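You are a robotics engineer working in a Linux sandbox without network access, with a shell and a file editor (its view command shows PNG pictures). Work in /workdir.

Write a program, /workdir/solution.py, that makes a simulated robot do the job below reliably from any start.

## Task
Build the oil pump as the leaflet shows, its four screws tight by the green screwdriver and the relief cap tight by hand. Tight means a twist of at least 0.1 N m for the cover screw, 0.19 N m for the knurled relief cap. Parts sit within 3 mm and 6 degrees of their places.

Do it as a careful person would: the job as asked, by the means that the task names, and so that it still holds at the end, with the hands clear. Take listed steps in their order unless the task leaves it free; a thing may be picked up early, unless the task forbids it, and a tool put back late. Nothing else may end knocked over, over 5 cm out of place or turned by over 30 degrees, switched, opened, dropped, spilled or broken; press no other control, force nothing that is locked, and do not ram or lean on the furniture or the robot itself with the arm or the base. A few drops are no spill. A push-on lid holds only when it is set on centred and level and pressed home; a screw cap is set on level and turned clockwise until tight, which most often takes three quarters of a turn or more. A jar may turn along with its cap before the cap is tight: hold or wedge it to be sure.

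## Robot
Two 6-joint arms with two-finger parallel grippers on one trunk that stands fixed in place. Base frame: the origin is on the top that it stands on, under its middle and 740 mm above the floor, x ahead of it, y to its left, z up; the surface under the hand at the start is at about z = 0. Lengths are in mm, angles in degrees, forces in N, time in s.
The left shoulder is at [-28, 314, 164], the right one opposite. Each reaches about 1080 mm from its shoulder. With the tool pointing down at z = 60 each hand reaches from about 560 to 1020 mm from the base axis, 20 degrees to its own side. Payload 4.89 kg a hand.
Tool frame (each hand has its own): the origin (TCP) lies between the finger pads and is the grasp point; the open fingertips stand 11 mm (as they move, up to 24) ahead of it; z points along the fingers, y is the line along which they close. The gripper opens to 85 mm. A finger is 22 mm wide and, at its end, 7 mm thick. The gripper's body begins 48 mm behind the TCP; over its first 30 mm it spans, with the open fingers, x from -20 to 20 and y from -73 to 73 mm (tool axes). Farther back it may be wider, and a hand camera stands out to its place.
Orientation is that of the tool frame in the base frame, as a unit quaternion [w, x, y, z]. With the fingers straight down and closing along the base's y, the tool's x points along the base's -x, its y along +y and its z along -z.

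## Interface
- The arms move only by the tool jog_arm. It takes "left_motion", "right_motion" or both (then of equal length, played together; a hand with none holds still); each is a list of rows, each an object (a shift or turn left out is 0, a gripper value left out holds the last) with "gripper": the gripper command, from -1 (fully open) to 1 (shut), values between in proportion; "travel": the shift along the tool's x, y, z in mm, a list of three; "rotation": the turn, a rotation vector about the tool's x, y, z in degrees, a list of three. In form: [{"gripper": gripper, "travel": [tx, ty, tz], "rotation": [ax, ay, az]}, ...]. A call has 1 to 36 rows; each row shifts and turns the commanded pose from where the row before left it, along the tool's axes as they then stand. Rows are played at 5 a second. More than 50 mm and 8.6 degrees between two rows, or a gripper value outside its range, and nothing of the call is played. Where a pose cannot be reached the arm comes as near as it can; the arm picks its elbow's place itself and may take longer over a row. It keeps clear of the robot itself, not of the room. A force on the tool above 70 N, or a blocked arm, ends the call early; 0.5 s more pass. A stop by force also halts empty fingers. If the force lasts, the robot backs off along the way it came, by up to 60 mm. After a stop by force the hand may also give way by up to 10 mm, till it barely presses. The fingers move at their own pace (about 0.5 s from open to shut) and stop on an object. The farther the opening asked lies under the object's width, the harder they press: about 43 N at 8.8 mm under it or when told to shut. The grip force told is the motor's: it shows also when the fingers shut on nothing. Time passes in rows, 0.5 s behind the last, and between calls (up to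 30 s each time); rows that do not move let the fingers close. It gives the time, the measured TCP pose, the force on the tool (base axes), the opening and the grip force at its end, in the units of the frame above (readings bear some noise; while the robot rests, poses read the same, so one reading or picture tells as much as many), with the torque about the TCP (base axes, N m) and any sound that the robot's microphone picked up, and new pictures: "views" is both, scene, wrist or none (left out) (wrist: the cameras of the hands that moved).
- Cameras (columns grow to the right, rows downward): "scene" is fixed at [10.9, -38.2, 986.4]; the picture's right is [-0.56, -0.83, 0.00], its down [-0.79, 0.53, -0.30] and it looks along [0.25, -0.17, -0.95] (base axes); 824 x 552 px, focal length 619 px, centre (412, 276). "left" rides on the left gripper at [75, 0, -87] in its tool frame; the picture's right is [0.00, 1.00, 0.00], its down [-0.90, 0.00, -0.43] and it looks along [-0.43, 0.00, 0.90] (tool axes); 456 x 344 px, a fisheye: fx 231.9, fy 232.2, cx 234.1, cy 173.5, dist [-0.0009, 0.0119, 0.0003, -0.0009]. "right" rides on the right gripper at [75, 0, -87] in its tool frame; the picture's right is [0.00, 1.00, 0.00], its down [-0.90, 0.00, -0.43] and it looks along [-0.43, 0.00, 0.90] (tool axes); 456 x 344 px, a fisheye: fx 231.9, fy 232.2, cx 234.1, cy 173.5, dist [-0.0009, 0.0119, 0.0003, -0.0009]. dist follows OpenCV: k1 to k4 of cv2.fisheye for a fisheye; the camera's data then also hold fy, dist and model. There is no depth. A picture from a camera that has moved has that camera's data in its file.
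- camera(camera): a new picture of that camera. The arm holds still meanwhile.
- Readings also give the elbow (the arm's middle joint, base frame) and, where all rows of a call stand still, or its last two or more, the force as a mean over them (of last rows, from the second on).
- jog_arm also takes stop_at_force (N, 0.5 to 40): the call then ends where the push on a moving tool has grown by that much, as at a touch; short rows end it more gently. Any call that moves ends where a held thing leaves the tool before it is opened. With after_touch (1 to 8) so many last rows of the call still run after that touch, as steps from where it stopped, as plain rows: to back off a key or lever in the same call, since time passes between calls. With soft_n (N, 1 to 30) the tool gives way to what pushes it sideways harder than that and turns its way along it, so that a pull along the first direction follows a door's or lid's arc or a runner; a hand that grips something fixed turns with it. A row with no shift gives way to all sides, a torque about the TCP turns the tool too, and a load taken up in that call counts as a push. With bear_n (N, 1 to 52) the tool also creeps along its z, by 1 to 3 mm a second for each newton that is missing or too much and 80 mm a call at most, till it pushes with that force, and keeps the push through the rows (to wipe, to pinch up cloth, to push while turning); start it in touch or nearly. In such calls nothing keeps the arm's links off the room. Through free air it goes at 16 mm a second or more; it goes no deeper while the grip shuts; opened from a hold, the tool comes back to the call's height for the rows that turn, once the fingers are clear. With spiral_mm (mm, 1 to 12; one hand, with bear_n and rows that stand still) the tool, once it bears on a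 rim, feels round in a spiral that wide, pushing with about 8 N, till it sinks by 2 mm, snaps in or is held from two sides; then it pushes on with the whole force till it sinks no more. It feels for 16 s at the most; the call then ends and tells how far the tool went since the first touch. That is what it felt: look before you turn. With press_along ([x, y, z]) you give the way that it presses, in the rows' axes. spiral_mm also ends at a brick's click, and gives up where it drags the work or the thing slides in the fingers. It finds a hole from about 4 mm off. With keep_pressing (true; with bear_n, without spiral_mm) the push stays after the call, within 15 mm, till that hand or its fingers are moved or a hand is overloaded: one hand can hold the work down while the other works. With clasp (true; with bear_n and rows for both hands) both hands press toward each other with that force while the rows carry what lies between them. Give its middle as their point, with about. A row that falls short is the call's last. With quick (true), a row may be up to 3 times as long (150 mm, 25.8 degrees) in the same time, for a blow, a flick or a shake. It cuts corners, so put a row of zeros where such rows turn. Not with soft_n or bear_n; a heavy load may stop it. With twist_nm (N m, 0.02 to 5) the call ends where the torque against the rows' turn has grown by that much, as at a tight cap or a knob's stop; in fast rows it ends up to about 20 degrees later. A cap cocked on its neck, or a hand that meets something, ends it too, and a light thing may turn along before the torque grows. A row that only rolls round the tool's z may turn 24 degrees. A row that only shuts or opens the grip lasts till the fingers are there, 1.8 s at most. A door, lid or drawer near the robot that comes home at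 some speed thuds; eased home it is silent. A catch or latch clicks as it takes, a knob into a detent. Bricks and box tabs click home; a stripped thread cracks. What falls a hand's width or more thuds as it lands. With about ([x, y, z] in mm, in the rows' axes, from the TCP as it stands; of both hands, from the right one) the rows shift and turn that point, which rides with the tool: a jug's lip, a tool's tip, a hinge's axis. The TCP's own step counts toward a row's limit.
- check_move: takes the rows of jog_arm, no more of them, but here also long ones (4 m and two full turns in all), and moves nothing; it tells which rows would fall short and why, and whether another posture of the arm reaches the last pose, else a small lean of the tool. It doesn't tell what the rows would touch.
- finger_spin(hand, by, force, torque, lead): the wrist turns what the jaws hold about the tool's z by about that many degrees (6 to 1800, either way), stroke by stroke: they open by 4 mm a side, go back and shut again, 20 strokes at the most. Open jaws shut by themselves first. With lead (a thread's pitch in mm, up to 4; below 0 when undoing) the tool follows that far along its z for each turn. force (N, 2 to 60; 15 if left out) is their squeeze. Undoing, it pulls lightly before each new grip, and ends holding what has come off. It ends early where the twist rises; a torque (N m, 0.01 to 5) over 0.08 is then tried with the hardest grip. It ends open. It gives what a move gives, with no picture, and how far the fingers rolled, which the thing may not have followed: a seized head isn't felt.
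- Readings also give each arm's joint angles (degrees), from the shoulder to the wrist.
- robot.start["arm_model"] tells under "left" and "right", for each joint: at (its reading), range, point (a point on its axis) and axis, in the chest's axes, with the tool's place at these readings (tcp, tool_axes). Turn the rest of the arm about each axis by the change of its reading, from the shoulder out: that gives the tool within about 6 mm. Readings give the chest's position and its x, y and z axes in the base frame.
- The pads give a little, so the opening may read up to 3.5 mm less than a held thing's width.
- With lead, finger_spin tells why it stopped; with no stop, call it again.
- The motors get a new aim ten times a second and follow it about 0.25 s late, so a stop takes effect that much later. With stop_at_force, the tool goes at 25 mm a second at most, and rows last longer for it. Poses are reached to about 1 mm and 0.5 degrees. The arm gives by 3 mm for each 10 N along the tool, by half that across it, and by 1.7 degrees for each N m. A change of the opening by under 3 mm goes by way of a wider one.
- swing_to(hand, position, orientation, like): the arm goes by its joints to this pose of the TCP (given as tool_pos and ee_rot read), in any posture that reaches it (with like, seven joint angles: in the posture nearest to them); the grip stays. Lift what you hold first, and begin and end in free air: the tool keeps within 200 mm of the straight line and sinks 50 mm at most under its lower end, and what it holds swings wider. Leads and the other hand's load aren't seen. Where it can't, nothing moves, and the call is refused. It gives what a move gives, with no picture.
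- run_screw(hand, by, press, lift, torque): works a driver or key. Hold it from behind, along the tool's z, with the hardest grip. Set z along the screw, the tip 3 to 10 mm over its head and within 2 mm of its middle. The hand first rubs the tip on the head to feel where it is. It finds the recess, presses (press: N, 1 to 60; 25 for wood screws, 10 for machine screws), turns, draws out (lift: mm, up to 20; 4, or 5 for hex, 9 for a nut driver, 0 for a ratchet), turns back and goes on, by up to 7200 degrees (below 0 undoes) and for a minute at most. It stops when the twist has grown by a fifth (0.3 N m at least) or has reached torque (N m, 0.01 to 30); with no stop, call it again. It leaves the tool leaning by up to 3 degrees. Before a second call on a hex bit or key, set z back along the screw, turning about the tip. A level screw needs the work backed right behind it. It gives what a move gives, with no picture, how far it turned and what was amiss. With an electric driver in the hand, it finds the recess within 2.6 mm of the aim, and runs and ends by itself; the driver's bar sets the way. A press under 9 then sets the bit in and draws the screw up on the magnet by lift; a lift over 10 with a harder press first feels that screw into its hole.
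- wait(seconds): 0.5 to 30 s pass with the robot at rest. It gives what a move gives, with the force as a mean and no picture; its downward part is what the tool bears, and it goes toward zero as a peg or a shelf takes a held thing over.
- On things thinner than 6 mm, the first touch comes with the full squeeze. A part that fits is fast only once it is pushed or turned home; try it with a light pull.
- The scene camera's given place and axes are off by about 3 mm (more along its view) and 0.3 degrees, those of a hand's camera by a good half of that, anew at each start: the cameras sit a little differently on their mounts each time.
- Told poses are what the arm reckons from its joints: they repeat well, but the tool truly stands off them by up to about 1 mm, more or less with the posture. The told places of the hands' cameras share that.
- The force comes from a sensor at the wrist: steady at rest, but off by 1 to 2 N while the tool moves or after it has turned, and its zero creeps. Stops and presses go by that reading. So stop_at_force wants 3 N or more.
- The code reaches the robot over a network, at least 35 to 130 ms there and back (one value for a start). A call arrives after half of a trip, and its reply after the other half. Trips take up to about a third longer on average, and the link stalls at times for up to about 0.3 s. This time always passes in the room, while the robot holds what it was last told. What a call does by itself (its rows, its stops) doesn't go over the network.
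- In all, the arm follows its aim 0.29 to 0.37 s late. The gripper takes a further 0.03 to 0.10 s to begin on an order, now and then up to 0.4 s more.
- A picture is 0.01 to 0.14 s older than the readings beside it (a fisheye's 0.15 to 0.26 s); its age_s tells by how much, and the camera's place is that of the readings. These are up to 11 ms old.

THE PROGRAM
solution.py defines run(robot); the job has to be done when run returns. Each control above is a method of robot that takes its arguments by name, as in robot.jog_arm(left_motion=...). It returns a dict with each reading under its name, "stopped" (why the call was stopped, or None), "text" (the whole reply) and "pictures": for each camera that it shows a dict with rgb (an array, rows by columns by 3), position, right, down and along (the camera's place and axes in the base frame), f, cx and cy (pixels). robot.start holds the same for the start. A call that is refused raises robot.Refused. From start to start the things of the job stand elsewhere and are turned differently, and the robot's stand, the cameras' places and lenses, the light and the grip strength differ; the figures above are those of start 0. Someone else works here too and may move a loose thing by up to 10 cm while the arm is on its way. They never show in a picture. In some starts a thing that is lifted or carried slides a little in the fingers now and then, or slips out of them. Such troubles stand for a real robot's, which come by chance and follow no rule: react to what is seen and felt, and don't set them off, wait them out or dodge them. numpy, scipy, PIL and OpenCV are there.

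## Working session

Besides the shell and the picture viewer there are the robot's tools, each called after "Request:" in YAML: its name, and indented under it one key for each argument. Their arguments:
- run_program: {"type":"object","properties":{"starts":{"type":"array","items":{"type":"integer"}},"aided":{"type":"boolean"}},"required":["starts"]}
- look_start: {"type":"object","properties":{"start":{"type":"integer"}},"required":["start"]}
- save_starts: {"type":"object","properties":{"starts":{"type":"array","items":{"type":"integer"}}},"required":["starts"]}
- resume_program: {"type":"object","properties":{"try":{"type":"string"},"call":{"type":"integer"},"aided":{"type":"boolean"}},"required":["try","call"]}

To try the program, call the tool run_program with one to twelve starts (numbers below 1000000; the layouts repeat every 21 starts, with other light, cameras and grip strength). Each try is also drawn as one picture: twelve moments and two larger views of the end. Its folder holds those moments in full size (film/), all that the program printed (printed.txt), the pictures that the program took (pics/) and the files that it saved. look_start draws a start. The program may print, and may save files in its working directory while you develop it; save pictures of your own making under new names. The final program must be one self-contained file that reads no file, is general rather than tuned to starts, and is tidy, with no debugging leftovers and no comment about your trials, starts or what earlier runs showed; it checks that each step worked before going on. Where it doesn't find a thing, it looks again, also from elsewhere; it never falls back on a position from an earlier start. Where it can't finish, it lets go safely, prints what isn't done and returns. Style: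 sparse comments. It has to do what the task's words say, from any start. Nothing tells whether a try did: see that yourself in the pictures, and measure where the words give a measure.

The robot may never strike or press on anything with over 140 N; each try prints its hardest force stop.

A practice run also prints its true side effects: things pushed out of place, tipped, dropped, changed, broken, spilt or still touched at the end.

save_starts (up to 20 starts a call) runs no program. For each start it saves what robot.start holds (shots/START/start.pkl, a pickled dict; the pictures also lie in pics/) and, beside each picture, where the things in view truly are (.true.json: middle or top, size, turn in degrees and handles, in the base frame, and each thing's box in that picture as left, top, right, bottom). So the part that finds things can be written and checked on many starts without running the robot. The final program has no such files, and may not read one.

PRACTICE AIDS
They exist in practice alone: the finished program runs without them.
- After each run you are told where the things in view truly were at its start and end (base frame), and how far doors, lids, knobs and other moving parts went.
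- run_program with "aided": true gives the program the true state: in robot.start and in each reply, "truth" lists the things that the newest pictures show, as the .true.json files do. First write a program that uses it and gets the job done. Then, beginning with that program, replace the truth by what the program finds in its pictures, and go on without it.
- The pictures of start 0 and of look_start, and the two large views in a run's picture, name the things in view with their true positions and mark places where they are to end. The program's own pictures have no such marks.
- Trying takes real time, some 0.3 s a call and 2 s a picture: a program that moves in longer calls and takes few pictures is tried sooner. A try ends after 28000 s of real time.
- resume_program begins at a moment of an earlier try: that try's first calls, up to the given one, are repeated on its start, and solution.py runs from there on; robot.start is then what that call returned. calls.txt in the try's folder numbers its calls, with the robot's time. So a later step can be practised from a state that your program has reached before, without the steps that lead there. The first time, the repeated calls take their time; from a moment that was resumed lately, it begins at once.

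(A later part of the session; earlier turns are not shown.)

```bash
cd /workdir; cat src/53_find.py
```

```text
# ---------------------------------------------------------------- finding parts by their outlines

# Mean and spread of the tints of each surface, taken against those of the mat.
PAINTS = {
    "bright": ((0.55, 0.14, -0.16), (0.45, 0.06, 0.06)), "mirror": ((-0.4, 0.12, -0.06), (0.5, 0.07, 0.08)),
    "black": ((-1.5, 0.12, -0.12), (0.5, 0.1, 0.11)), "sheen": ((-0.7, 0.22, -0.12), (0.4, 0.06, 0.07)),
    "brass": ((0.2, 0.21, 0.08), (0.45, 0.07, 0.1)), "gold": ((-0.2, 0.53, 0.87), (0.6, 0.15, 0.28)),
    "gleam": ((0.6, 0.24, 0.3), (0.4, 0.13, 0.28)), "blue": ((-0.3, -0.38, -0.65), (0.7, 0.16, 0.2)),
    "green": ((0.1, -0.28, 0.38), (0.35, 0.11, 0.12)),
}
STEEL, DARK, BRONZE = ("bright", "mirror"), ("black", "sheen"), ("gold", "gleam")
LOOKS = {
    "dowel": [STEEL], "housing": [("blue",)], "drive": [STEEL] * 3, "idler": [STEEL, DARK, STEEL],
    "cover": [("bright",)], "bush": [BRONZE] * 2, "screw": [("brass",)] * 2, "piston": [STEEL],
    "spring": [("gold",)], "cap": [BRONZE], "driver": [DARK, STEEL, ("green",), DARK, ("green",)],
}
COUNTS = dict.fromkeys(LOOKS, 1) | {"dowel": 2, "bush": 2, "screw": 4}
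MAT, LINE, PLATE, RACK, BLOCK = range(1, 6)
FACES = {("base", 0): BLOCK, ("housing", 0): BLOCK, ("cover", 0): BLOCK, ("base", 1): PLATE,
         ("gear rack", 0): RACK, ("pin rack", 0): RACK}
MARKS = {"base": [slab(7.5, 43, 7, 7, -41, corner=0)],
         "gear rack": [rod(4, 16, 17, 44, 120), rod(4, 16, 17, -64, 240)],
         "pin rack": [rod(4, 12, 13, 39, -299), rod(4, 12, 13, -59, -161)]}
LEAN = turn(Y, 26.8)
DRIVER_SPINE = np.array([(z, 3) for z in range(0, 100, 15)] + [(116, 12.5), (140, 14.7), (160, 15.7), (180, 15), (194, 13)])
SOCKETS = [("dowel", (-40, -173 - 38 * i, 4)) for i in range(2)] + [("screw", (20, -173 - 38 * i, 4)) for i in range(4)]


def density(tint, mean, spread):
    spread = np.float32(spread)
    return np.exp(-0.5 * np.square((tint - np.float32(mean)) / spread) @ np.ones(3, np.float32)) / spread.prod(-1)


def fixed(rig):
    return [t for t in rig.things if t.built or t.kind not in LOOKS]


def loose(rig):
    held = [load[0] for load in rig.load.values() if load]
    return [t for t in rig.things if t.kind in LOOKS and not t.built and t not in held]


def ground_labels(rig, view):
    """Which fixed surface each pixel would show with no part in the way; 0 where that is not known."""
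    x, y, _ = np.moveaxis(carry(inv(rig.station), view.floor()), -1, 0)
    labels = np.select([(np.abs(x + 10) > 290) | (y < -377) | (y > 480), np.abs(y - 300) > 8.5, np.abs(y - 300) < 3.5],
                       [0, MAT, LINE]).astype(np.uint8)
    solids = [(solid[2] + solid[5], FACES.get((thing.kind, i), 0), thing.T, solid) for thing in fixed(rig)
              for i, solid in enumerate([*thing.solids, *HOLES.get(thing.kind, ()), *MARKS.get(thing.kind, ())])]
    for _, label, T, solid in sorted(solids, key=lambda s: s[0] + s[2][2, 3] - 0.1 * bool(s[1])):
        rims = ends(solid, 1 + max(solid[3:5]) / 6, 2.5)
        view.paint(labels, carry(T, np.linspace(*rims, int(solid[5] / 25) + 2).reshape(-1, 3)), 0)
        if label:
            view.paint(labels, carry(T, ends(solid, 6, -2.0)[1]), label)
    return labels * view.free


def local_mean(tint, where, spread):
    """The tint of a surface as it varies across the picture, leaving out whatever lies on it."""
    small, where = tint[1::3, 1::3], where[1::3, 1::3]
    mean = np.broadcast_to(np.median(small[where], 0), small.shape)
    for blur, slack in ((13, 1.7), (4.5, 1.3)):
        weight = np.float32(where & (norm((small - mean) / spread) < slack))[..., None]
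        sums = cv2.GaussianBlur(np.dstack([(small - mean) * weight, weight]), (0, 0), blur)
        mean = mean + sums[..., :3] / (sums[..., 3:] + 0.01)
    return cv2.resize(mean, tint.shape[1::-1])


def read_backdrop(rig, view):
    """Per pixel: the tints against the mat, how well the fixed surface explains them, and if that is known."""
    labels, tint = ground_labels(rig, view), tints(view.rgb)
    if np.count_nonzero(labels == MAT) < 400:
        return np.zeros((*view.shape, 5), np.float32)
    mat = local_mean(tint, labels == MAT, (0.7, 0.07, 0.12))
    noise = np.sqrt(1 + np.square(30 * np.exp(-tint[..., :1])) * np.float32([0, 1, 1]))
    change, known = tint - mat, labels == MAT
    for label, spread in ((LINE, (1, 3, 6)), (PLATE, (1.5, 4, 1.3)), (RACK, (1, 1, 1)), (BLOCK, (1, 1, 1))):
        where = labels == label
        if where[1::3, 1::3].sum() > 15:
            own = local_mean(tint, where, np.multiply(spread, (0.35, 0.07, 0.12)))
            change[where], noise[where] = (tint - own)[where], noise[where] * spread
            known |= where
    fit = density(change, 0, noise * (0.1, 0.027, 0.03))
    fit += 0.4 * density(change, (-0.45, 0.01, 0), noise * (0.4, 0.04, 0.05))
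    return np.dstack([tint - mat, np.log(fit + 1e-3) * view.free, known]).astype(np.float32)


def shadow(image, view, outlines, origin, cell, values=itertools.repeat(1)):
    """Draws solids as the view casts them on the level of origin; image rows go along x."""
    for points, value in zip(outlines, values):
        spots = (view.cast(points, origin[2]) - origin)[:, 1::-1] / cell
        cv2.fillConvexPoly(image, cv2.convexHull(np.int32(spots * 16)), value, shift=4)


@functools.cache
def rims_of(kind, grow=0.0):
    return [ends(solid, max(solid[3:5]) / 2.5, grow).reshape(-1, 3) for solid in SHAPES[kind]]


def evidence(rig, view, plane, others, looks=(None,)):
    """Over a lattice: where the view tells anything, then per look how much it speaks for a new part (-1 to 1)."""
    if view.backdrop is None:
        view.backdrop = read_backdrop(rig, view)
    values = view.sample(view.backdrop, view.project(plane))
    tint, ground = values[..., :3], np.exp(values[..., 3])
    taken = np.zeros(ground.shape, np.uint8)
    for other in others:
        outlines = [carry(other.T, r) for r in rims_of(other.kind, 1.0)]
        shadow(taken, view, outlines, plane[0, 0], plane[1, 0, 0] - plane[0, 0, 0])
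    known = np.float32((ground > 60) | ((values[..., 4] > 0.99) & (taken == 0)))
    if looks[0] is None:
        odds = [25 / ground]
    else:
        fits = {name: density(tint, *paint) for name, paint in PAINTS.items()}
        rival = ground / 3 + 0.06 * sum(fits.values()) + 1
        odds = [(np.max([fits[name] for name in look], 0) + 1) / rival for look in looks]
    return np.array([known] + [np.clip(np.log(o) / 2.3, -1, 1) * known for o in odds], np.float32)


def sharpness(view, points):
    """Pixels per square millimetre of a level plane at points."""
    to = view.eye - points
    return (view.focal[0] / norm(to)) ** 2 * np.clip(unit(to)[..., 2], 0, 1)


def best_views(views, point, count=6):
    """The sharpest views of point, from different sides as far as possible."""
    ring = point + 12 * np.vstack([np.eye(3), -np.eye(3)])
    worth = np.array([sharpness(v, point) * v.sample(v.free.view(np.uint8), v.project(ring)).mean() ** 2 for v in views])
    sides, chosen = np.array([v.eye - point for v in views]), []
    while len(chosen) < count and worth.max() > 0.12:
        chosen.append(views[worth.argmax()])
        worth = worth * np.minimum(angle(sides, sides[worth.argmax()]) / 25, 1)
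    return chosen


def match(rig, views, kind, centre, reach, turns, levels, others):
    """The part's best pose near centre; turns are its attitudes and levels the heights of its lowest point."""
    part = Thing(kind, pose())
    middle, cell = part.middle, max(part.radius / (26 if reach < 10 else 16), 0.9)
    looks = list(dict.fromkeys(LOOKS[kind]))
    holes = [ends(hole, 6)[1] for hole in HOLES.get(kind, ()) if hole[3] > 8]
    rims = [r - middle for r in rims_of(kind, -0.5 * cell) + holes]
    marks = np.array([looks.index(look) + 1 for look in LOOKS[kind]] + [0] * len(holes))
    rests = -((np.vstack(rims_of(kind)) - middle) @ turns[:, 2, :3].T).min(0)
    steps = np.arange(-int(reach / cell), int(reach / cell) + 1) * cell
    spots = np.stack(np.meshgrid(centre[0] + steps, centre[1] + steps, levels, indexing="ij"), -1).reshape(-1, 3)
    half = reach + 1.35 * part.radius + 14
    plane = lattice(centre[:2] - half, centre[:2] + half, cell, centre[2])
    maps = []
    for view in views:
        layers = evidence(rig, view, plane, others, looks)
        layers[1:] -= 0.08 * (1 - layers[0])
        maps.append(layers * np.float32(np.minimum(sharpness(view, plane), 1.5) * cell ** 2))

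    def total(k, places, area=False):
        result, anchor = 0, places.mean(0)
        outlines = [anchor + carry(turns[k], r) for r in rims]
        for view, layers in zip(views, maps):
            seen = view.cast(anchor, centre[2])
            size = int(np.abs(view.cast(np.vstack(outlines), centre[2]) - seen).max() / cell) + 1
            order = np.argsort([r[0, 2] * dot(turns[k][:3, 2], view.eye - anchor) for r in rims])
            stencil = np.zeros((2 * size + 1,) * 2, np.uint8)
            shadow(stencil, view, [outlines[i] for i in order], seen - size * cell * (X + Y), cell, marks[order].tolist())
            sums = sum(cv2.filter2D(layers[0 if area else i], -1, np.float32(stencil == i), borderType=cv2.BORDER_CONSTANT)
                       for i in range(1, len(layers)))
            result = result + view.sample(sums, (view.cast(places, centre[2]) - plane[0, 0])[:, 1::-1] / cell)
        return result

    scores = np.array([total(k, spots + rest * Z) for k, rest in enumerate(rests)])
    k, i = np.unravel_index(scores.argmax(), scores.shape)
    place = spots[i] + rests[k] * Z
    part.T = pose(place) @ turns[k] @ pose(-middle)
    part.score = float(scores[k, i])
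    part.quality = part.score / (total(k, place[None], True)[0] + 30)
    return part


def attitudes(kind):
    """Groups of attitudes in which a part may rest; the first is the usual one."""
    if kind in PLATES:
        return [np.array([turn(Z, yaw) for yaw in range(0, 180, 10)])]
    if kind == "driver":
        return [np.array([turn(Z, yaw) @ turn(Y, 86.5) for yaw in range(0, 360, 8)])]
    tilts = {"drive": (41, 69.5, 90, 108), "idler": (41, 70, 90, 120.5), "bush": (72, 90), "screw": (86,)}
    yaws = range(0, 360 if kind in tilts else 180, 20)
    groups = [[pose()]] + [[turn(Z, yaw) @ turn(Y, tilt) for yaw in yaws] for tilt in tilts.get(kind, (90,))]
    return [np.array(group) for group in groups + [[DOWN]] * (kind in ("bush", "screw"))]


def odd_attitudes(kind):
    """Attitudes in which a fallen part may lean on other things."""
    if kind in PLATES:
        return np.array([turn(Z, yaw) @ turn(Y, tilt) @ turn(Z, spin) for tilt in (10, 22, 34, 48, 65, 85)
                         for yaw in range(0, 360, 30) for spin in range(0, 180, 15)])
    return np.array([turn(Z, yaw) @ turn(Y, tilt) for tilt in range(0, 91 if kind in REVERSIBLE else 181, 15)
                     for yaw in range(0, 360, 20 if tilt % 180 else 360)])


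def colour_match(rig, views, part, reach=0.0):
    """How well the colours in the views bear the part out, within reach of where it is thought to be."""
    others = [t for t in loose(rig) if t is not part]
    return match(rig, views, part.kind, part.middle, reach, pose(R=part.T[:3, :3])[None], [lowest(part)], others).quality


def lowest(thing):
    return carry(thing.T, np.vstack(rims_of(thing.kind)))[:, 2].min()


def upright(part):
    return angle(part.axis, Z) < 3


def support_levels(rig, point, reach):
    """Heights on which a part near point may rest."""
    solids = [(t.T, s) for t in rig.things if t.built or t.kind in MARKS for s in t.solids if min(s[3:5]) > 8]
    return sorted({0} | {round(T[2, 3] + s[2] + s[5]) for T, s in solids
                         if (np.abs(carry(inv(T), point) - s[:3])[:2] < s[3:5] + reach).all()})


def gap_to(part, things):
    skin = carry(part.T, part.skin(4))
    return min(t.distance(skin).min() for t in things)


def depth(things, points):
    """How deep points lie in the table or in the things, their bores aside."""
    deepest = -points[..., 2]
    for thing in things:
        beside = [norm(carry(inv(thing.T), points)[..., :2] - hole[:2]) - hole[3] for hole in HOLES.get(thing.kind, ())]
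        deepest = np.maximum(deepest, np.min([-thing.distance(points), *beside], 0))
    return deepest


def sunk(rig, part, lift=0.0):
    """How deep the part reaches into what is built or fixed."""
    return max(depth([t for t in rig.things if t.built or t.kind in MARKS], carry(part.T, part.skin(4)) + lift * Z).max(), 0)


def openness(views, T):
    """How plainly the views show the cap's mouth at the foot of this pose."""
    rim_and_bore = carry(T, np.multiply.outer((13, 8), rim(rod(1, 0, 0), 0.3)[0]))
    total = 0
    for view in views:
        outer, inner = tints(view.sample(view.rgb, view.project(rim_and_bore)))[..., 0]
        total += max(dot(unit(T[:3, 3] - view.eye), T[:3, 2]) - 0.25, 0) * (np.median(np.abs(outer - inner)) - 0.25)
    return total


def settle(rig, views, part):
    """Lifts a newly found part out of what it rests on, and tells the cap's ends apart."""
    part.T = shift(z=next((z for z in np.arange(0, 3.1, 0.5) if sunk(rig, part, z) < 0.4), 0)) @ part.T
    if part.kind == "cap":
        part.T = max(part.T, part.T @ shift(z=part.length) @ DOWN, key=lambda T: openness(views, T))
    part.found = rig.now["time"]
    return part


def polish(rig, views, part, others):
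    """Betters a rough match by a finer search and then by the part's edges."""
    R, level, things = pose(R=part.T[:3, :3]), lowest(part), others + fixed(rig)
    turns, levels, spreads, askew = [R], [level], [3, 3, 0.01, 0.01, 0.01, 0.01], part.askew
    if askew:
        for size in (8, 4, 2):
            turns = [turn(a, size) @ R for a in itertools.product((-1, 0, 1), repeat=3)]
            levels, spreads = np.unique(np.clip(level + size * np.linspace(-1, 1, 5), 0, None)), [2] * 6
            part = match(rig, views, part.kind, part.middle, size + 2, np.array(turns), levels, others)
            R, level = pose(R=part.T[:3, :3]), lowest(part)
        turns, levels = [R], [level]
    elif part.kind in PLATES:
        turns, spreads[5] = [turn(Z, yaw) @ R for yaw in range(-6, 7, 2)], 3
    elif not upright(part):
        turns, spreads[5] = [turn(Z, yaw) @ R for yaw in range(-12, 13, 3)], 2
        if gap_to(part, things) < 2:
            turns = [T @ turn(Y, lean) for T in turns for lean in (-12, -6, 0, 6, 12)]
            levels, spreads = np.unique(np.clip(level + np.arange(-4, 5, 2.0), 0, None)), [2, 2, 1, 2, 2, 2]
    part = match(rig, views, part.kind, part.middle, 6, np.array(turns), levels, others)
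    fit_edges(part, views, spreads, things)
    part.askew = askew
    return settle(rig, views, part)


def matches(rig, views, kind, seed, others):
    """The best rough pose near seed for each way that the part may rest."""
    radius = Thing(kind, pose()).radius
    levels, reach = support_levels(rig, seed, radius / 2), 0.8 * radius + 5
    parts = [match(rig, views, kind, seed, reach, turns, levels, others) for turns in attitudes(kind)]
    if kind in rig.lost and missing(rig, kind) and min(t.distance(seed) for t in rig.things) < 1.5 * radius:
        parts.append(match(rig, views, kind, seed, reach, odd_attitudes(kind), np.arange(0, 71, 5), others))
        parts[-1].askew = True
    return parts


def afloat(rig, part):
    return part.askew and gap_to(part, rig.things) > 3


def identify(rig, views, seed, area, others):
    """The part that best explains a blob of that area at seed, or None."""
    def worth(part):
        prior = (0.8 if part.askew else 1 if upright(part) else 0.93) * (1 if missing(rig, part.kind) else 0.85)
        return part.score * max(part.quality, 0) ** 0.3 * prior

    patch = lattice(seed[:2] - 6, seed[:2] + 6.1, 1.5, seed[2])
    found = []
    for kind, looks in LOOKS.items():
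        if kind == "driver" or sum(t.kind == kind and t.built for t in rig.things) == COUNTS[kind]:
            continue
        hints = [np.maximum(evidence(rig, v, patch, others, looks)[1:].max(0), 0).mean() for v in views]
        if np.mean(hints) > 0.08 and area > 0.2 * Thing(kind, pose()).volume ** (2 / 3):
            found += [p for p in matches(rig, views, kind, seed, others)
                      if p.distance(seed) < max(12, 0.6 * p.radius) and p.quality > 0.15]
    found = sorted(found, key=worth, reverse=True)[:4]
    found = [polish(rig, views, part, others) for part in found if worth(part) > 0.75 * worth(found[0])]
    found = [p for p in found if p.quality > 0.22 and sunk(rig, p) < (4.5 if p.quality > 0.5 else 2.5) and not afloat(rig, p)]
    return max(found, key=lambda part: worth(part) * (1 - 0.03 * sunk(rig, part)), default=None)


def votes(rig, views, plane, others, look=None):
    """Over a lattice: how far the views agree that something not yet explained is there (-1 to 1)."""
    sums = np.zeros((2, *plane.shape[:2]), np.float32)
    for view in views:
        sharp = np.minimum(sharpness(view, plane), 1)
        rows, columns = (np.flatnonzero((sharp > 0.25).any(axis)) for axis in (1, 0))
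        if len(rows) > 1 and len(columns) > 1:
            window = np.s_[rows[0]:rows[-1] + 1, columns[0]:columns[-1] + 1]
            sums[:, window[0], window[1]] += evidence(rig, view, plane[window], others, [look]) * sharp[window]
    return sums[1] / (sums[0] + 0.25)


def trace_driver(rig, views, collar, butt):
    """The driver whose handle runs between these points, at rest where the views show its shaft."""
    hub, tilt = pose((collar + butt) / 2) @ turn(Z, heading(butt - collar)), angle(butt - collar, Z)
    shaft = Thing("driver", hub @ turn(Y, tilt) @ shift(z=-155), SHAPES["driver"][:3])
    near = list(dict.fromkeys(best_views(views, hub[:3, 3], 4) + best_views(views, shaft.middle, 4)))
    poses = (hub @ np.array([shift(0, y, z) for y in (-2.5, 0, 2.5) for z in range(-15, 10, 2)])[:, None, None]
             @ np.array([turn(Z, yaw) for yaw in np.arange(-9, 9.1, 0.7)])[:, None]
             @ np.array([turn(Y, tilt + a) for a in np.arange(-18, 18.1, 1.5)]) @ shift(z=-155)).reshape(-1, 4, 4)
    gaps = rig.room_distance(poses[:, None, :3, 3] + DRIVER_SPINE[:, :1] * poses[:, None, :3, 2]) - DRIVER_SPINE[:, 1]
    unrest = np.abs(gaps[:, :-3].min(1)) + np.abs(gaps[:, -3:].min(1))
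    calm = np.argsort(unrest)[:900]
    scores = sum((support(shaft, view, poses[calm] @ inv(shaft.T)) for view in near), -0.06 * unrest[calm])
    driver = Thing("driver", poses[calm[scores.argmax()]])
    fit_edges(driver, near, [3, 3, 0.01, 0.01, 0.01, 2], rig.things, widths=(4, 3, 3, 2, 2, 1.5, 1.5, 1.2))
    driver.quality, driver.found = colour_match(rig, near, driver), rig.now["time"]
    return scores.max() + driver.quality, driver


def trace_leaning(rig, views, collar, butt):
    """The driver whose handle runs between these points, whatever it leans on."""
    driver = Thing("driver", aligned(butt - collar, (collar + butt) / 2) @ shift(z=-155))
    driver.askew = True
    driver = polish(rig, best_views(views, driver.middle), driver, loose(rig))
    driver.T = pose(driver.T[:3, 3]) @ turn(Z, heading(driver.axis)) @ turn(Y, angle(driver.axis, Z))
    return driver.quality, driver


def trusting(rig, view):
    """The view with all its free pixels taken as telling, whatever lies behind them."""
    view = copy.copy(view)
    view.backdrop = np.dstack([read_backdrop(rig, view)[..., :4], view.free]).astype(np.float32)
    return view


def find_driver(rig, views, low, high, trace=trace_driver, top=95):
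    """The driver as a list of one or none, found by the two green ends of its handle."""
    planes = np.array([lattice(low, high, 4.0, z) for z in range(6, top, 8)])
    green = np.maximum([votes(rig, views, plane, loose(rig), ("green",)) for plane in planes], 0)
    blurred = ndimage.gaussian_filter(green, (0.8, 1.5, 1.5), mode="constant")
    peaks = (blurred == ndimage.maximum_filter(blurred, 7)) & (blurred > 0.12)
    spots = []
    for peak in planes[peaks][np.argsort(-blurred[peaks])[:5]]:
        weight = green * np.exp(-0.5 * (norm(planes - peak) / 13) ** 2)
        spots.append(np.tensordot(weight, planes, 3) / weight.sum())
    traced = [trace(rig, views, a, b) for a, b in itertools.permutations(spots, 2) if abs(norm(a - b) - 80) < 16]
    return [driver for _, driver in sorted(traced, key=lambda t: t[0]) if driver.quality > 0.2][-1:]


def seeds(rig, views, low, high, others):
    """Points at which most views show something not yet explained, and the area of it; the largest first."""
    planes = [lattice(low, high, 2.0, z) for z in (9, 20, 32, 43) + (54, 65) * bool(rig.lost)]
    maps = [cv2.GaussianBlur(votes(rig, views, plane, others), (0, 0), 0.8) for plane in planes]
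    best = np.max(maps, 0)
    blobs = ndimage.label(best > 0.3)[0]
    areas = 4 * np.bincount(blobs.ravel())
    bulk = cv2.GaussianBlur(np.maximum(best, 0), (0, 0), 3) * (best > 0.4)
    peaks = np.argwhere((bulk == ndimage.maximum_filter(bulk, 7)) & (bulk > 0))
    level = np.argmax([cv2.GaussianBlur(m, (0, 0), 2) for m in maps], 0)
    return [(planes[level[i, j]][i, j], areas[blobs[i, j]]) for i, j in sorted(peaks, key=lambda p: -bulk[tuple(p)])]


def place_leaflet(rig, views):
    """The leaflet's pose, from where the mat is hidden."""
    stencil = np.pad(np.full((12, 210), -1, np.float32), ((12, 0), (15, 15)), constant_values=1)
    plane = carry(rig.station, lattice((130, -370), (300, 330), 2.0))
    seen = np.max([-evidence(rig, v, plane, ())[1] * (sharpness(v, plane) > 0.15) for v in views], 0)
    options = []
    for yaw in range(-10, 11):
        turned = cv2.warpAffine(stencil, cv2.getRotationMatrix2D((119.5, 11.5), yaw, 1) + [[0, 0, 0], [0, 0, 22]], (240, 68))
        score = cv2.matchTemplate(np.pad(np.maximum(seen, 0) - np.float32(0.5), ((22, 22), (0, 0))), turned, cv2.TM_CCORR)
        i, j = np.unravel_index(score.argmax(), score.shape)
        options.append((score[i, j], pose(plane[i + 12, j + 120]) @ turn(Z, yaw) @ LEAN))
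    return max(options, key=lambda option: option[0])[1]
```

```bash
cd /workdir; cat src/54_lines.py src/75_run.py
```

```text
# ---------------------------------------------------------------- finding fallen parts by their straight edges

def doubled(along):
    """Directions in a picture as unit vectors of twice their angle, so that opposite ones are alike."""
    x, y = np.moveaxis(unit(along), -1, 0)
    return np.stack([x * x - y * y, 2 * x * y], -1)


def agreement(view, uv, along):
    """How well the unexplained edges at these pixels run in these directions (0 to 1)."""
    return np.maximum(dot(view.sample(view.grain, uv), doubled(along)), 0) ** 2


def unexplained(rig, view):
    """The view with the directions of its edges, those of known things left out, and its straight ones as sight lines."""
    view, dashes = copy.copy(view), []
    root = np.sqrt(view.rgb + np.float32(4))
    gx, gy = (cv2.Scharr(root, -1, *order) for order in ((1, 0), (0, 1)))
    tensor = cv2.GaussianBlur(np.dstack([dot(gy, gy) - dot(gx, gx), -2 * dot(gx, gy), dot(gx, gx) + dot(gy, gy)]), (0, 0), 0.6)
    view.grain = tensor[..., :2] / (tensor[..., 2:] + 5 * np.median(tensor[view.free, 2])) * view.free[..., None]
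    marks = Thing("marks", rig.station, [*itertools.chain(*MARKS.values()), slab(300, 5, 0, 0, y=300, corner=0)])
    for thing in (t for t in rig.things + [marks] if t.radius < 450):
        points, directions = edges(thing, view.eye, rig.things)
        shown = angle(points - view.eye, view.T[:3, 2]) < 70
        dashes.append(points[shown, None] + [[-1], [1]] * directions[shown, None] * (0.6 + thing.radius / 70))
    dashes = view.project(np.vstack(dashes))
    ways, seen = doubled(dashes[:, 1] - dashes[:, 0]), unit(view.grain)
    for way in doubled(rim(rod(1, 0, 0), 0.26)[0][:12, :2]):
        known = cv2.polylines(np.zeros(view.shape, np.uint8), list(np.int32(dashes[ways @ way > 0.95] * 16)), False, 1, 3, shift=4)
        view.grain[(known > 0) & (seen @ way > 0.7)] = 0
    finder = cv2.createLineSegmentDetector(scale=1, quant=1.2)
    lines = [finder.detect(np.uint8(15 * root[..., channel]))[0] for channel in (0, 1)]
    lines = np.vstack([found.reshape(-1, 2, 2) for found in lines if found is not None])
    plain = agreement(view, np.linspace(lines[:, 0], lines[:, 1], 9), lines[:, 1] - lines[:, 0]).mean(0)
    rays = unit(view.sample(np.float32(unit(view.floor() - view.eye)), lines))
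    view.lines = rays[(plain > 0.15) & (np.abs(angle(rays[:, 0], rays[:, 1]) - 11) < 9)]
    return view


def tangent_axes(views, radius, centre, reach):
    """Points on and directions of the rods near centre whose sides two views show as straight edges."""
    sides, points, axes = [], [np.zeros((0, 3))], [np.zeros((0, 3))]
    for view in views:
        rays = view.lines[norm(np.cross(view.lines.mean(1), centre - view.eye)) < 1.3 * reach]
        rays = np.vstack([rays, rays[:, ::-1]])
        sides.append((view.eye - centre, rays, unit(np.cross(rays[:, 0], rays[:, 1]))))
    for first, second in itertools.combinations(sides, 2):
        rows = np.nonzero(np.abs(first[2] @ second[2].T) < 0.975)
        pair = [(eye, rays[i], normals[i]) for (eye, rays, normals), i in zip((first, second), rows)]
        normals = np.stack([n for _, _, n in pair], 1)
        axis = unit(np.cross(normals[:, 0], normals[:, 1]))
        offsets = np.stack([n @ eye + radius for eye, _, n in pair] + [0 * axis[:, 0]], 1)
        foot = np.linalg.solve(np.concatenate([normals, axis[:, None]], 1), offsets[..., None])[..., 0]
        spans = []
        for eye, rays, n in pair:
            across = np.cross(rays, n[:, None])
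            spans.append(np.sort(dot(across, (eye - foot)[:, None]) / (dot(across, axis[:, None]) + 1e-9)))
        start, end = np.maximum(*spans)[:, 0], np.minimum(*spans)[:, 1]
        middle = foot + axis * (start + end)[:, None] / 2
        keep = (end - start > 4) & (np.abs(middle).max(1) < reach) & (middle[:, 2] + centre[2] > 0)
        points.append(middle[keep] + centre)
        axes.append(axis[keep])
    return np.vstack(points), np.vstack(axes)


def plainness(view, points, directions):
    """How plainly unexplained edges run along each row of points."""
    uv = view.project(points)
    along = view.project(points + 0.1 * directions) - uv
    return (agreement(view, uv, along) * norm(along)).sum(-1) / (norm(along).sum(-1) + 0.1)


def side_support(views, points, directions, feet, axes):
    """How plainly the views show turned parts at feet along axes, whose edges are given as seen from their x."""
    total = 0
    for view in views:
        side = unit(np.cross(axes, view.eye - feet))
        frames = np.stack([np.cross(side, axes), side, axes], 1)
        total = total + np.array([plainness(view, feet[:, None] + points[half] @ frames, directions[half] @ frames)
                                  for half in (points[:, 1] < 0, points[:, 1] > 0)])
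    return np.sqrt(total.prod(0)) / len(views)


def rod_poses(rig, views, kind, centre, reach):
    """Likely poses of a turned part near centre, as (support, pose), the best first."""
    model = Thing(kind, pose())
    _, _, z, radius, _, half, _ = max(model.solids, key=lambda solid: solid[5])
    points, axes = tangent_axes(views, radius, centre, reach)
    things = [t for t in rig.things if t.distance(centre) < 2 * reach + model.length]
    stretch = np.array([(0, y, z) for y in (-radius, radius) for z in range(-8, 9, 4)])
    clear = depth(things, points) < 2.5 - radius
    points, axes = points[clear], axes[clear]
    best = np.argsort(-side_support(views, stretch, Z + 0 * stretch, points, axes))[:80]
    axes = np.array([axes[best], -axes[best]])[:2 - (kind in REVERSIBLE)]
    feet = points[best] - np.arange(z - half, z + half, 1.5)[:, None, None, None] * axes
    feet, axes = (np.broadcast_to(a, feet.shape).reshape(-1, 3) for a in (feet, axes))
    clear = depth(things, feet + np.linspace(0, model.length, 6)[:, None, None] * axes).max(0) < 2
    feet, axes = feet[clear], axes[clear]
    scores = side_support(views, *(e[::2] for e in edges(model, 500 * X + z * Z)), feet, axes)
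    chosen = []
    for i in np.argsort(-scores)[:300]:
        if all(norm(feet[i] - feet[j]) + angle(axes[i], axes[j]) / 3 > 6 for j in chosen):
            chosen.append(i)
    return [(scores[i], aligned(axes[i], feet[i])) for i in chosen[:8]]


def may_rest(rig, part):
    """Whether the part touches something and stays out of everything; the leaflet's print is no part."""
    leaflets = [t for t in rig.things if t.kind == "leaflet"]
    touches = min(gap_to(part, [t for t in rig.things if t not in leaflets]), lowest(part)) < 2.5
    clear = gap_to(part, [t for t in rig.things if not t.built and t.kind not in MARKS]) > -3
    return (touches and clear and sunk(rig, part) < 2.5 + 2 * (part.kind in GEARS)
            and min(t.distance(part.middle) for t in leaflets) > 12)


def merit(rig, views, part):
    """How plainly the views show the part by its edges; 1 is usual."""
    plain = np.mean([plainness(view, *edges(part, view.eye, rig.things)) for view in views])
    core = carry(part.T, part.skin(4) * [0.5, 0.5, 1])
    bare = np.mean([view.sample(view.backdrop, view.project(core))[:, 3] > 4 for view in views])
    failures = sum(part.distance(T[:3, 3]) < 15 for _, T in rig.flops)
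    return plain / (0.19 if part.kind in GEARS else 0.28) * (1 - 0.45 * bare) * 0.9 ** failures


def hunt(rig, views, kind, low, high):
    """Where a part may be that its colour does not give away, as (merit, part), the likeliest first."""
    views, likely, found = [unexplained(rig, view) for view in views], [], []
    for centre in lattice(low + 35, high, 80, 35).reshape(-1, 3):
        near = best_views(views, centre)
        if len(near) > 2:
            likely += [(score, T, near) for score, T in rod_poses(rig, near, kind, centre, 55) if score > 0.08]
    for _, T, near in sorted(likely, key=lambda option: -option[0])[:40]:
        part = Thing(kind, T)
        fit_edges(part, near, [2] * 6, rig.things)
        if angle(part.axis, Z) < 4 or kind in REVERSIBLE and abs(part.axis[2]) > 0.985:
            part.T = pose(part.middle) @ shift(z=-part.length / 2)
        part.askew = not upright(part)
        if may_rest(rig, settle(rig, near, part)):
            part.quality = colour_match(rig, near, part)
            found.append((merit(rig, near, part), part))
    return sorted(found, key=lambda option: -option[0])


def discover(rig, views, low, high):
    """Adds the parts that the views show between two corners and that are not yet known."""
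    if missing(rig, "driver"):
        rig.things += find_driver(rig, views, low - 100, high + 100)
    if missing(rig, "driver") and "driver" in rig.lost:
        rig.things += find_driver(rig, [trusting(rig, view) for view in views], low - 100, high + 100, trace_leaning, 200)
    for kind, place in SOCKETS:
        part = Thing(kind, rig.station @ pose(place))
        near = best_views(views, part.middle)
        inside = (low < part.middle[:2]).all() and (part.middle[:2] < high).all()
        if inside and len(near) > 1 and all(t.distance(part.middle) > 3 for t in loose(rig)):
            part = match(rig, near, kind, part.middle, 1, pose()[None], [part.T[2, 3]], loose(rig))
            if part.quality > -0.2:
                rig.things.append(polish(rig, near, part, loose(rig)))
    for _ in range(2):
        count = len(rig.things)
        for seed, area in seeds(rig, views, low, high, loose(rig)):
            near, others = best_views(views, seed), [t for t in loose(rig) if t.distance(seed) < 170]
            patch = lattice(seed[:2] - 2, seed[:2] + 2.1, 1.0, seed[2])
            known, odds = sum((evidence(rig, v, patch, others).mean((1, 2)) for v in near), np.zeros(2))
            part = identify(rig, near, seed, area, others) if known > 1.3 and odds > 0.35 * known else None
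            if part:
                rig.things.append(part)
        if len(rig.things) == count:
            break
    # Upright bare steel mirrors the mat and shows only faintly.
    for kind in ("dowel", "piston"):
        faint = []
        for seed, area in seeds(rig, views, low, high, loose(rig)) if missing(rig, kind) and kind not in rig.lost else ():
            near = best_views(views, seed)
            if len(near) > 2 and area < 500:
                part = match(rig, near, kind, seed, 9, pose()[None], support_levels(rig, seed, 0)[-1:], loose(rig))
                if part.quality > -0.2 and gap_to(part, rig.things) > 0.5:
                    faint.append(polish(rig, near, part, loose(rig)))
        rig.things += sorted(faint, key=lambda part: part.quality)[-1:]


# ---------------------------------------------------------------- the job

def find_station(rig):
    pictures = rig.robot.start["pictures"]
    views = [View(rig, pictures[name], name if name in HANDS else None) for name in pictures]
    rig.station, plain = guess_station(views)
    for hand in HANDS * 2:
        if plain < 1500:
            rig.glide(hand, shift(z=60) @ rig.aim[hand] @ turn(Z, -40))
            views.append(snap(rig, hand))
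            rig.station, plain = guess_station(views)
    rig.things[2:] = [Thing(kind, rig.station) for kind in ("base", "gear rack", "pin rack", "neighbour")]
    rig.things += [Thing("leaflet", rig.station @ shift(*at) @ LEAN) for at in ((185, -25), (227.5, 525))]
    rough = rig.station
    calibrate(rig, [view for hand in HANDS for view in look_round(rig, carry(rough, [0, 0, 28]), 200, 4, hands=[hand])])
    for thing in rig.things[2:]:
        thing.T = rig.station @ inv(rough) @ thing.T
    survey(rig)
    return True


def steps():
    """The job as (name, action) pairs; an action takes the rig and the attempt's number, and tells if it is done."""
    def fitting(seats):
        return [(f"fit the {s.kind} at ({s.x}, {s.y})", lambda rig, _, s=s: install(rig, s)) for s in seats]

    screws = [(f"tighten the screw at {xy}", lambda rig, n, xy=xy: tighten_screw(rig, *xy, n)) for xy in SCREW_SEATS]
    return ([("find the pump base and the parts", lambda rig, _: find_station(rig))] + fitting(PUMP) + screws
            + [("put the screwdriver back", lambda rig, _: return_driver(rig))] + fitting(VALVE)
            + [("tighten the cap", lambda rig, _: tighten_cap(rig))])


def persist(rig, action, tries=10):
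    """Repeats an action until it is done, tidying up after each setback."""
    upset = False
    for attempt in range(tries):
        try:
            if upset:
                tidy_up(rig)
                upset = False
            if action(rig, attempt):
                return True
        except (Setback, rig.robot.Refused, ArithmeticError, LookupError, ValueError, cv2.error) as trouble:
            print("setback:", trouble)
            upset = True
    return False


def stand_down(rig, attempt):
    """Empties the hands and takes them clear of the work."""
    tidy_up(rig)
    for hand in HANDS:
        if rig.load[hand] and attempt < 2:
            return_driver(rig)
        elif rig.load[hand]:
            put_aside(rig, hand)
    return all([rig.park(hand) for hand in HANDS])


def run(robot):
    rig, todo = Rig(robot), steps()
    while todo and persist(rig, todo[0][1]):
        todo.pop(0)
    persist(rig, stand_down, 4)
    print("not done: " + "; ".join(name for name, _ in todo) if todo else "the pump is built")
```

```bash
cd /workdir; cat src/60_handle.py
```

```text
# ---------------------------------------------------------------- keeping track of the parts

MAT_CORNERS = np.array([(-290.0, -385), (290, 420)])


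def missing(rig, kind):
    return sum(t.kind == kind for t in rig.things) < COUNTS[kind]


def take_stock(rig, views, low, high):
    """Finds the parts between two corners; where a lost one only may be, it takes a closer look."""
    discover(rig, views, low, high)
    for kind in (k for k in rig.lost if missing(rig, k) and k not in ("driver", *PLATES)):
        guesses = [part.middle for worth, part in hunt(rig, views, kind, low, high) if worth > 0.45]
        for point in guesses[:1] + [p for p in guesses if norm(p - guesses[0]) > 40][:1]:
            closer = look_round(rig, point, 185, 4) + best_views(views, point, 2)
            found = hunt(rig, closer, kind, point[:2] - 35, point[:2] + 35)
            if found and found[0][0] > 0.62:
                rig.things.append(found[0][1])
                break


def survey(rig):
    """Looks over the whole mat and finds the loose parts afresh."""
    views = survey_views(rig)
    leaflet = next(t for t in rig.things if t.kind == "leaflet")
    leaflet.T = place_leaflet(rig, views)
    for view in views:
        view.backdrop = None
    stale = loose(rig)
    rig.things = [t for t in rig.things if t not in stale]
    take_stock(rig, views, *(MAT_CORNERS + rig.station[:2, 3]))


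def search(rig, point, reach):
    """Finds afresh whatever lies within reach of point."""
    low, high = MAT_CORNERS + rig.station[:2, 3]
    centre, views = np.r_[point[:2], 20], []
    offsets = [(0, 0, 0)] + [(x, y, 0) for x, y in ((1, 1), (1, -1), (-1, -1), (-1, 1))] * (reach > 70)
    # A fallen driver may stand up on end.
    distance = 180 + 0.5 * reach + 100 * (reach > 70 and missing(rig, "driver"))
    for spot in centre + 0.5 * reach * np.array(offsets):
        spot[:2] = np.clip(spot[:2], low + 40, high - 40)
        views = look_round(rig, spot, distance, 3, views)
    stale = [t for t in loose(rig) if np.abs(t.middle - centre)[:2].max() < reach]
    rig.things = [t for t in rig.things if t not in stale]
    take_stock(rig, views, np.maximum(centre[:2] - reach - 25, low), np.minimum(centre[:2] + reach + 25, high))


def recover(rig, part, point, reaches=(45, 130)):
    """Looks in widening circles for a part that is not where it should be."""
    rig.things = [t for t in rig.things if t is not part]
    rig.lost[part.kind] = point
    for reach in reaches:
        search(rig, point, reach)
        if not missing(rig, part.kind):
            return
    survey(rig)


def known(rig, kind):
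    """The loose parts of a kind; if none is known, they are looked for."""
    def parts():
        return [t for t in loose(rig) if t.kind == kind]

    if not parts() and kind in rig.lost:
        search(rig, rig.lost[kind] + rig.random.uniform(-30, 30, 3), 130)
    if not parts():
        rig.lost.setdefault(kind, rig.station[:3, 3])
        survey(rig)
    if not parts():
        raise Setback(f"no {kind} is to be seen")
    return parts()


def still_there(rig, view, part):
    """Whether the view shows the part where it was; if so, its place is bettered."""
    others = [t for t in loose(rig) if t is not part]
    if colour_match(rig, [view], part, 2.5) < 0.3 * part.quality - 0.1 and support(part, view, pose()[None], others) < 0.16:
        return False
    yaw = 0.01 if upright(part) and part.kind not in PLATES else 1
    fit_edges(part, [view], [0.7, 0.7, 0.01, 0.01, 0.01, yaw], others + fixed(rig))
    return True


# ---------------------------------------------------------------- taking and putting

def withdraw(rig, hand, back=35):
    """Takes an empty hand out along its fingers, and a full one straight up."""
    balls, T = rig.hand_balls(hand), rig.aim[hand]
    if height(T, balls) < 100:
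        out = T if rig.load[hand] else T @ shift(z=-back)
        rig.line(hand, out, 12)
        stopped = rig.line(hand, raised(out, balls), 15)["stopped"]
        if stopped:
            raise Setback("stopped while lifting: " + stopped)


def sink(rig, hand, T, step, force=6):
    """A guarded move to T that makes up for how far the tool stands beside its aim."""
    off = (rig.aim[hand] - rig.tool(hand))[:3, 3] * [1, 1, 0]
    touch = rig.line(hand, pose(off) @ T, step, stop_at_force=force)["stopped"]
    if not touch and not rig.reached(hand, T, 5):
        rig.shun(hand, joints(hand, T)[0])
        raise Setback("the arm holds back")
    return touch


def holding(rig, hand):
    return rig.gap(hand) > 3.0


def carried(rig, hand):
    """The hand's load, at the place where it is now."""
    part, held = rig.load[hand]
    part.T = rig.tool(hand) @ held
    return part


def grasp(rig, hand, part, grip, width):
    """Shuts the fingers on the part, which they bring into their middle plane."""
    rig.set_opening(hand, 0)
    if not -min(1.5 + 0.1 * width, 4.5) < rig.gap(hand) - width < 1.2 + 0.06 * width:
        raise Setback(f"the fingers did not shut on the {part.kind}")
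    off = inv(rig.tool(hand)) @ part.T @ grip
    rig.load[hand] = part, shift(off[0, 3], 0, off[2, 3]) @ turn(Y, rotvec(off)[1]) @ inv(grip)


def take(rig, move):
    hand, part = move.hand, move.part
    pick = part.T @ move.hold @ move.grip
    rig.flops.append((hand, pick))
    rig.set_opening(hand, min(rig.opening[hand], move.opening))
    rig.go(hand, raised(pick @ shift(z=-35), gripper_balls(move.opening)), [pick @ shift(z=-35), pick], [part])
    rig.set_opening(hand, move.opening)
    if not still_there(rig, snap(rig, hand), part) and rig.now["time"] > part.found + 30:
        rig.flops.pop()
        recover(rig, part, part.middle)
        raise Setback(f"the {part.kind} is not where it was")
    part.T = part.origin = part.T @ move.hold
    pick = part.T @ move.grip
    try:
        feeling = thin(part, move.width)
        if sink(rig, hand, pick @ shift(z=-35), 10, 8) or sink(rig, hand, pick @ shift(z=-4 * feeling), 4, 8):
            raise Setback(f"the fingers met something beside the {part.kind}")
        if feeling and sink(rig, hand, shift(z=-2) @ pick, 0.5, 3.5):
            rig.line(hand, shift(z=0.7) @ rig.tool(hand))
        grasp(rig, hand, part, move.grip, move.width)
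    except Setback:
        rig.set_opening(hand, move.opening)
        withdraw(rig, hand)
        recover(rig, part, part.middle)
        raise
    withdraw(rig, hand)
    rig.flops.pop()


def release(rig, hand, width):
    rig.line(hand, rig.tool(hand), 2)
    carried(rig, hand)
    rig.load[hand] = None
    rig.set_opening(hand, width + 7)
    withdraw(rig, hand)


def fingers(rig, hand):
    tip, y = fingertip(rig.gap(hand)), rig.gap(hand) / 2
    return Thing("fingers", rig.tool(hand), [slab(11, 4, tip - 40, tip, 0, side * (y + 4), 0) for side in (-1, 1)]
                 + [slab(20, 70, -90, tip - 40 - 22), *(slab(14, 14, -60, tip - 38, 0, s * (y + 17)) for s in (-1, 1))])


def unmasked(view):
    view = copy.copy(view)
    view.free = np.ones(view.shape, bool)
    return view


def hover(rig, hand, goal):
    """Carries the load to above goal; gives a picture from there."""
    T = goal @ inv(rig.load[hand][1])
    rig.go(hand, raised(T, rig.hand_balls(hand), 100), [T], [t for t in rig.things if t.built or t.kind == "base"])
    view = snap(rig, hand)
    if not holding(rig, hand):
        raise Setback("the load has slipped out")
    part = carried(rig, hand)
    if part.kind != "driver":
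        fit_edges(part, [unmasked(view)], [0.7, 0.2, 0.3, 0.1, 0.2, 0.1], [fingers(rig, hand)], rig.tool(hand))
        rig.load[hand] = part, inv(rig.tool(hand)) @ part.T
    return view


def set_down(rig, hand, goal):
    hover(rig, hand, goal)
    part, held = rig.load[hand]
    T = goal @ inv(held)
    if not sink(rig, hand, shift(z=12) @ T, 5):
        sink(rig, hand, shift(z=-4) @ T, 1.0, 4)
    if not holding(rig, hand):
        raise Setback("the load has slipped out")
    release(rig, hand, rig.gap(hand))
    recover(rig, part, part.middle, (max(45, 0.6 * part.radius), 130))


def free_spots(rig, part):
    """Places on the mat with room round them, apart from each other, the nearest and roomiest first."""
    spots = carry(rig.station, lattice((-190, -300), (150, 260), 20, 12).reshape(-1, 3))
    room = np.min([t.distance(spots) for t in rig.things if t is not part], 0) - part.high[:2].max()
    feet = np.min([norm((spots - SHOULDER * m)[:, :2]) for m in MIRROR.values()], 0) - 110
    cost = norm(spots - part.middle) / 300 + 25 / np.clip(room, 1, 80) + 100 * ((room < 25) | (feet < 60))
    cost += 60 / np.clip(np.minimum(rig.room_distance(spots + 188 * Z, reach=200), feet), 10, 200)
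    chosen = []
    for i in np.argsort(cost):
        if cost[i] < 50 and all(norm(spots[i] - spots[j]) > 50 for j in chosen):
            chosen.append(i)
    return [(cost[i], pose(spots[i] * [1, 1, 0])) for i in chosen]


def resting(part, spot, attitude):
    """The part's pose with its middle over spot, lying on the mat in that attitude."""
    model = Thing(part.kind, pose(R=attitude[:3, :3]))
    return spot @ shift(*-model.middle[:2], -lowest(model)) @ model.T


def restings(kind):
    """The attitudes in which a part may be put down, as (cost, attitude)."""
    usual, *lying = attitudes(kind)
    groups = [usual] + (lying[2:] if kind in GEARS else lying[:1])
    return [(max(5 * i - 4, 0), T) for i, group in enumerate(groups) for T in group[::3 if kind == "driver" else 2]]


def free_places(rig, part, ways, count, distance=0):
    """Poses with room round them, as (cost, pose), on count spots of the mat that are that far away if possible."""
    low, high = MAT_CORNERS + rig.station[:2, 3]
    spine, found = np.linspace(0, part.length, 9)[:, None] * Z, []
    for cost, spot in sorted(free_spots(rig, part), key=lambda spot: norm((spot[1][:3, 3] - part.middle)[:2]) < distance):
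        places = np.array([resting(part, spot, T) for _, T in ways])
        points = np.array([carry(T, spine) for T in places])
        room = [t.distance(points) for t in rig.things if t is not part]
        room += [norm((points - SHOULDER * m)[..., :2]) - 80 for m in MIRROR.values()]
        room.append(np.minimum(points[..., :2] - low, high - points[..., :2]).min(-1))
        good = np.flatnonzero(np.min(room, (0, 2)) > part.high[:2].max() + 8)
        if len(good):
            found.append([(cost + ways[i][0], places[i]) for i in good])
        if len(found) == count:
            break
    return sum(found, [])


def plan_standing(rig, part, goals):
    """A move that stands the part on a free spot from which it can be taken to goals."""
    spots, was = [], part.T
    for cost, T in free_spots(rig, part)[:14]:
        part.T = T
        onward = len(spots) < 5 and plan_move(rig, part, goals, 5.1)
        if onward:
            spots.append((cost + onward.cost, T))
    part.T = was
    return plan_move(rig, part, spots) if spots else None


def regrasp_costs(rig, part, places):
    """What the surest grasp would cost with the part at each of the places."""
    if part.kind == "driver":
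        return np.where(access(rig, "right", places @ HANDLE_GRIP, 33, 50, part, CRUISE + 6) > 3, 0, 20)
    costs = np.full(len(places), 10.0)
    for cost, width, group in itertools.takewhile(lambda group: group[0] < 7, grips(part.kind)):
        for hand, grip in itertools.product(HANDS, group):
            picks = (shift(z=1.5 * (width < 12)) @ places[:, None] @ spins(part.kind, 90) @ grip).reshape(-1, 4, 4)
            rows = from_above(picks, True)
            rows = rows[costs[rows * len(places) // len(picks)] > cost]
            if len(rows):
                costs[rows[access(rig, hand, picks[rows], width, width + 9, part) > 1.2] * len(places) // len(picks)] = cost
    return costs


def makeshifts(part):
    """Attitudes in which a part may be let go if it cannot be put down at rest, as (cost, attitude)."""
    slants = [turn(Y, 76), turn(Y, 64)] if part.kind == "driver" else [part.T]
    return [(20 + 5 * i, turn(Z, a) @ T) for i, T in enumerate(slants) for a in range(0, 360, 30)]


def plan_laying(rig, part, distance=60):
    """A move that gets the part out into the open, that far away at least, standing or lying."""
    for ways, drop in ((restings(part.kind), 0), (restings(part.kind), 6), (makeshifts(part), 2)):
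        goals = free_places(rig, part, ways, 8 if part.kind == "driver" else 3, distance)
        if goals:
            tolls, places = map(np.array, zip(*goals))
            tolls = tolls + drop + regrasp_costs(rig, part, places)
            move = plan_move(rig, part, list(zip(tolls, shift(z=drop) @ places)), step=5)
            if move:
                return move
    return None


def plan_clearing(rig, part):
    """A move that takes a neighbour out of the way."""
    near = [t for t in loose(rig) if t is not part and t.kind != "driver" and gap_to(part, [t]) < 70]
    for other in sorted(near, key=lambda t: gap_to(part, [t]))[:3]:
        move = plan_laying(rig, other, 170)
        if move:
            return move
    return None


def drag_ways(rig, part):
    """Shifts along which the part is free to slide, those that leave it best to grasp first."""
    others, skin = [t for t in rig.things if t is not part], carry(part.T, part.skin(5)) + 1.5 * Z
    ways = np.array([carry(turn(Z, a), far * X) for a in range(0, 360, 15) for far in (28, 50)])
    snags = depth(others, skin + np.linspace(0.1, 1, 10)[:, None, None, None] * ways[:, None]).max((0, 2))
    room = np.minimum(rig.room_distance(part.middle + ways + 25 * Z, [part]), 30)
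    feet = np.min([norm((part.middle + ways - SHOULDER * m)[:, :2]) for m in MIRROR.values()], 0)
    cost = regrasp_costs(rig, part, np.array([pose(way) @ part.T for way in ways])) + 3 * np.maximum(snags, 0)
    return ways[np.argsort(cost - 0.1 * room - 0.03 * np.minimum(feet, 220) + rig.random.uniform(0, 1.5, len(ways)))]


def drag_out(rig, part):
    """Draws a part that no hand can grasp toward open ground, under the shut fingertips; tells if that was possible."""
    balls = gripper_balls(0)
    size = (part.high - part.low) * (part.high - part.low == (part.high - part.low).max())
    plumbs = part.middle + np.outer((0, 0.3, -0.3), part.T[:3, :3] @ size)[:, None] + np.arange(110, -30, -0.5)[:, None] * Z
    tops = [plumb[np.argmax(part.distance(plumb) < 0)] for plumb in plumbs]
    tips = np.array([turn(Z, yaw) @ turn(Y, lean) @ DOWN @ shift(x=11 * np.sign(lean), z=-fingertip(0))
                     for lean in (0, 20, -20, 40, -40) for yaw in range(0, 360, 30)])
    for way, top, hand in itertools.product(drag_ways(rig, part)[:6], rig.random.permutation(tops), HANDS):
        tools = pose(top) @ tips
        spare = spare_room(rig, hand, [(pose(p) @ tools, balls) for p in (0 * Z, way / 2, way, 60 * Z)], [part])
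        T = tools[np.argmax(np.where(spare > 1, np.minimum(spare, 6) - 20 * tools[:, 2, 2], -99))]
        if spare.max() > 1 and rig.way_for(hand, [T], [part]):
            rig.go(hand, raised(shift(z=25) @ T, rig.hand_balls(hand)), [T], [part])
            rig.set_opening(hand, 0)
            if sink(rig, hand, shift(z=10) @ T, 4) or sink(rig, hand, shift(z=-3) @ T, 1.5, 4):
                rig.line(hand, pose(way - 1.5 * Z) @ rig.tool(hand), 4, stop_at_force=20)
            rig.line(hand, shift(z=15) @ rig.tool(hand), 5)
            withdraw(rig, hand)
            recover(rig, part, part.middle + way / 2, (62, 130))
            return True
    return False


def asides(rig, hand):
    """Poses on the mat, apart from each other, in which the present grip can leave the load."""
    part, held = carried(rig, hand), rig.load[hand][1]
    width, offered = rig.gap(hand), []
    for _, T in sorted(free_places(rig, part, restings(part.kind) + makeshifts(part), 12), key=lambda place: place[0]):
        targets = T @ spins(part.kind)
        targets = targets[from_above(targets @ inv(held), False)]
        if len(targets) and all(norm(T[:2, 3] - p) > 70 for p in offered):
            spare = access(rig, hand, shift(z=width < 12) @ targets @ inv(held), width, width + 7, part)
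            if spare.max() > 0.3:
                offered.append(T[:2, 3])
                yield targets[spare.argmax()]


def let_down(rig, hand):
    """Lowers the load on the spot, as far as the arm has room, and lets it go."""
    part, T = rig.load[hand][0], rig.aim[hand]
    poses = np.array([shift(z=-depth) @ T for depth in np.arange(0, max(height(T, rig.hand_balls(hand)), 0) + 5, 4)])
    spare = rig.clearance(hand, joints(hand, poses), rig.hand_balls(hand, load=None))
    rig.line(hand, poses[np.argmax(np.r_[spare[1:], -99] < min(spare[0], 0))], 5, stop_at_force=6)
    release(rig, hand, rig.gap(hand))
    recover(rig, part, part.middle, (130,))


def put_aside(rig, hand):
    """Sets the load down: on the mat, or else where it came from, or else right here."""
    for goal in itertools.chain(itertools.islice(asides(rig, hand), 3), [rig.load[hand][0].origin]):
        try:
            return set_down(rig, hand, goal)
        except Setback:
            if not (rig.load[hand] and holding(rig, hand)):
                raise
            withdraw(rig, hand)
    let_down(rig, hand)


def tidy_up(rig):
    """After a setback: sets down any part in the hands, and looks for whatever has fallen."""
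    fallen = []
    for hand in HANDS:
        try:
            withdraw(rig, hand)
        except Setback:
            if rig.load[hand] and not wielded(rig, hand):
                fallen.append(carried(rig, hand))
                release(rig, hand, rig.gap(hand))
        if rig.load[hand] and not holding(rig, hand):
            fallen.append(carried(rig, hand))
            rig.load[hand] = None
        rig.things = [t for t in rig.things if t not in fallen]
    for hand in HANDS:
        if rig.load[hand] and not wielded(rig, hand):
            put_aside(rig, hand)
    for part in fallen:
        recover(rig, part, part.middle, (130,))
```

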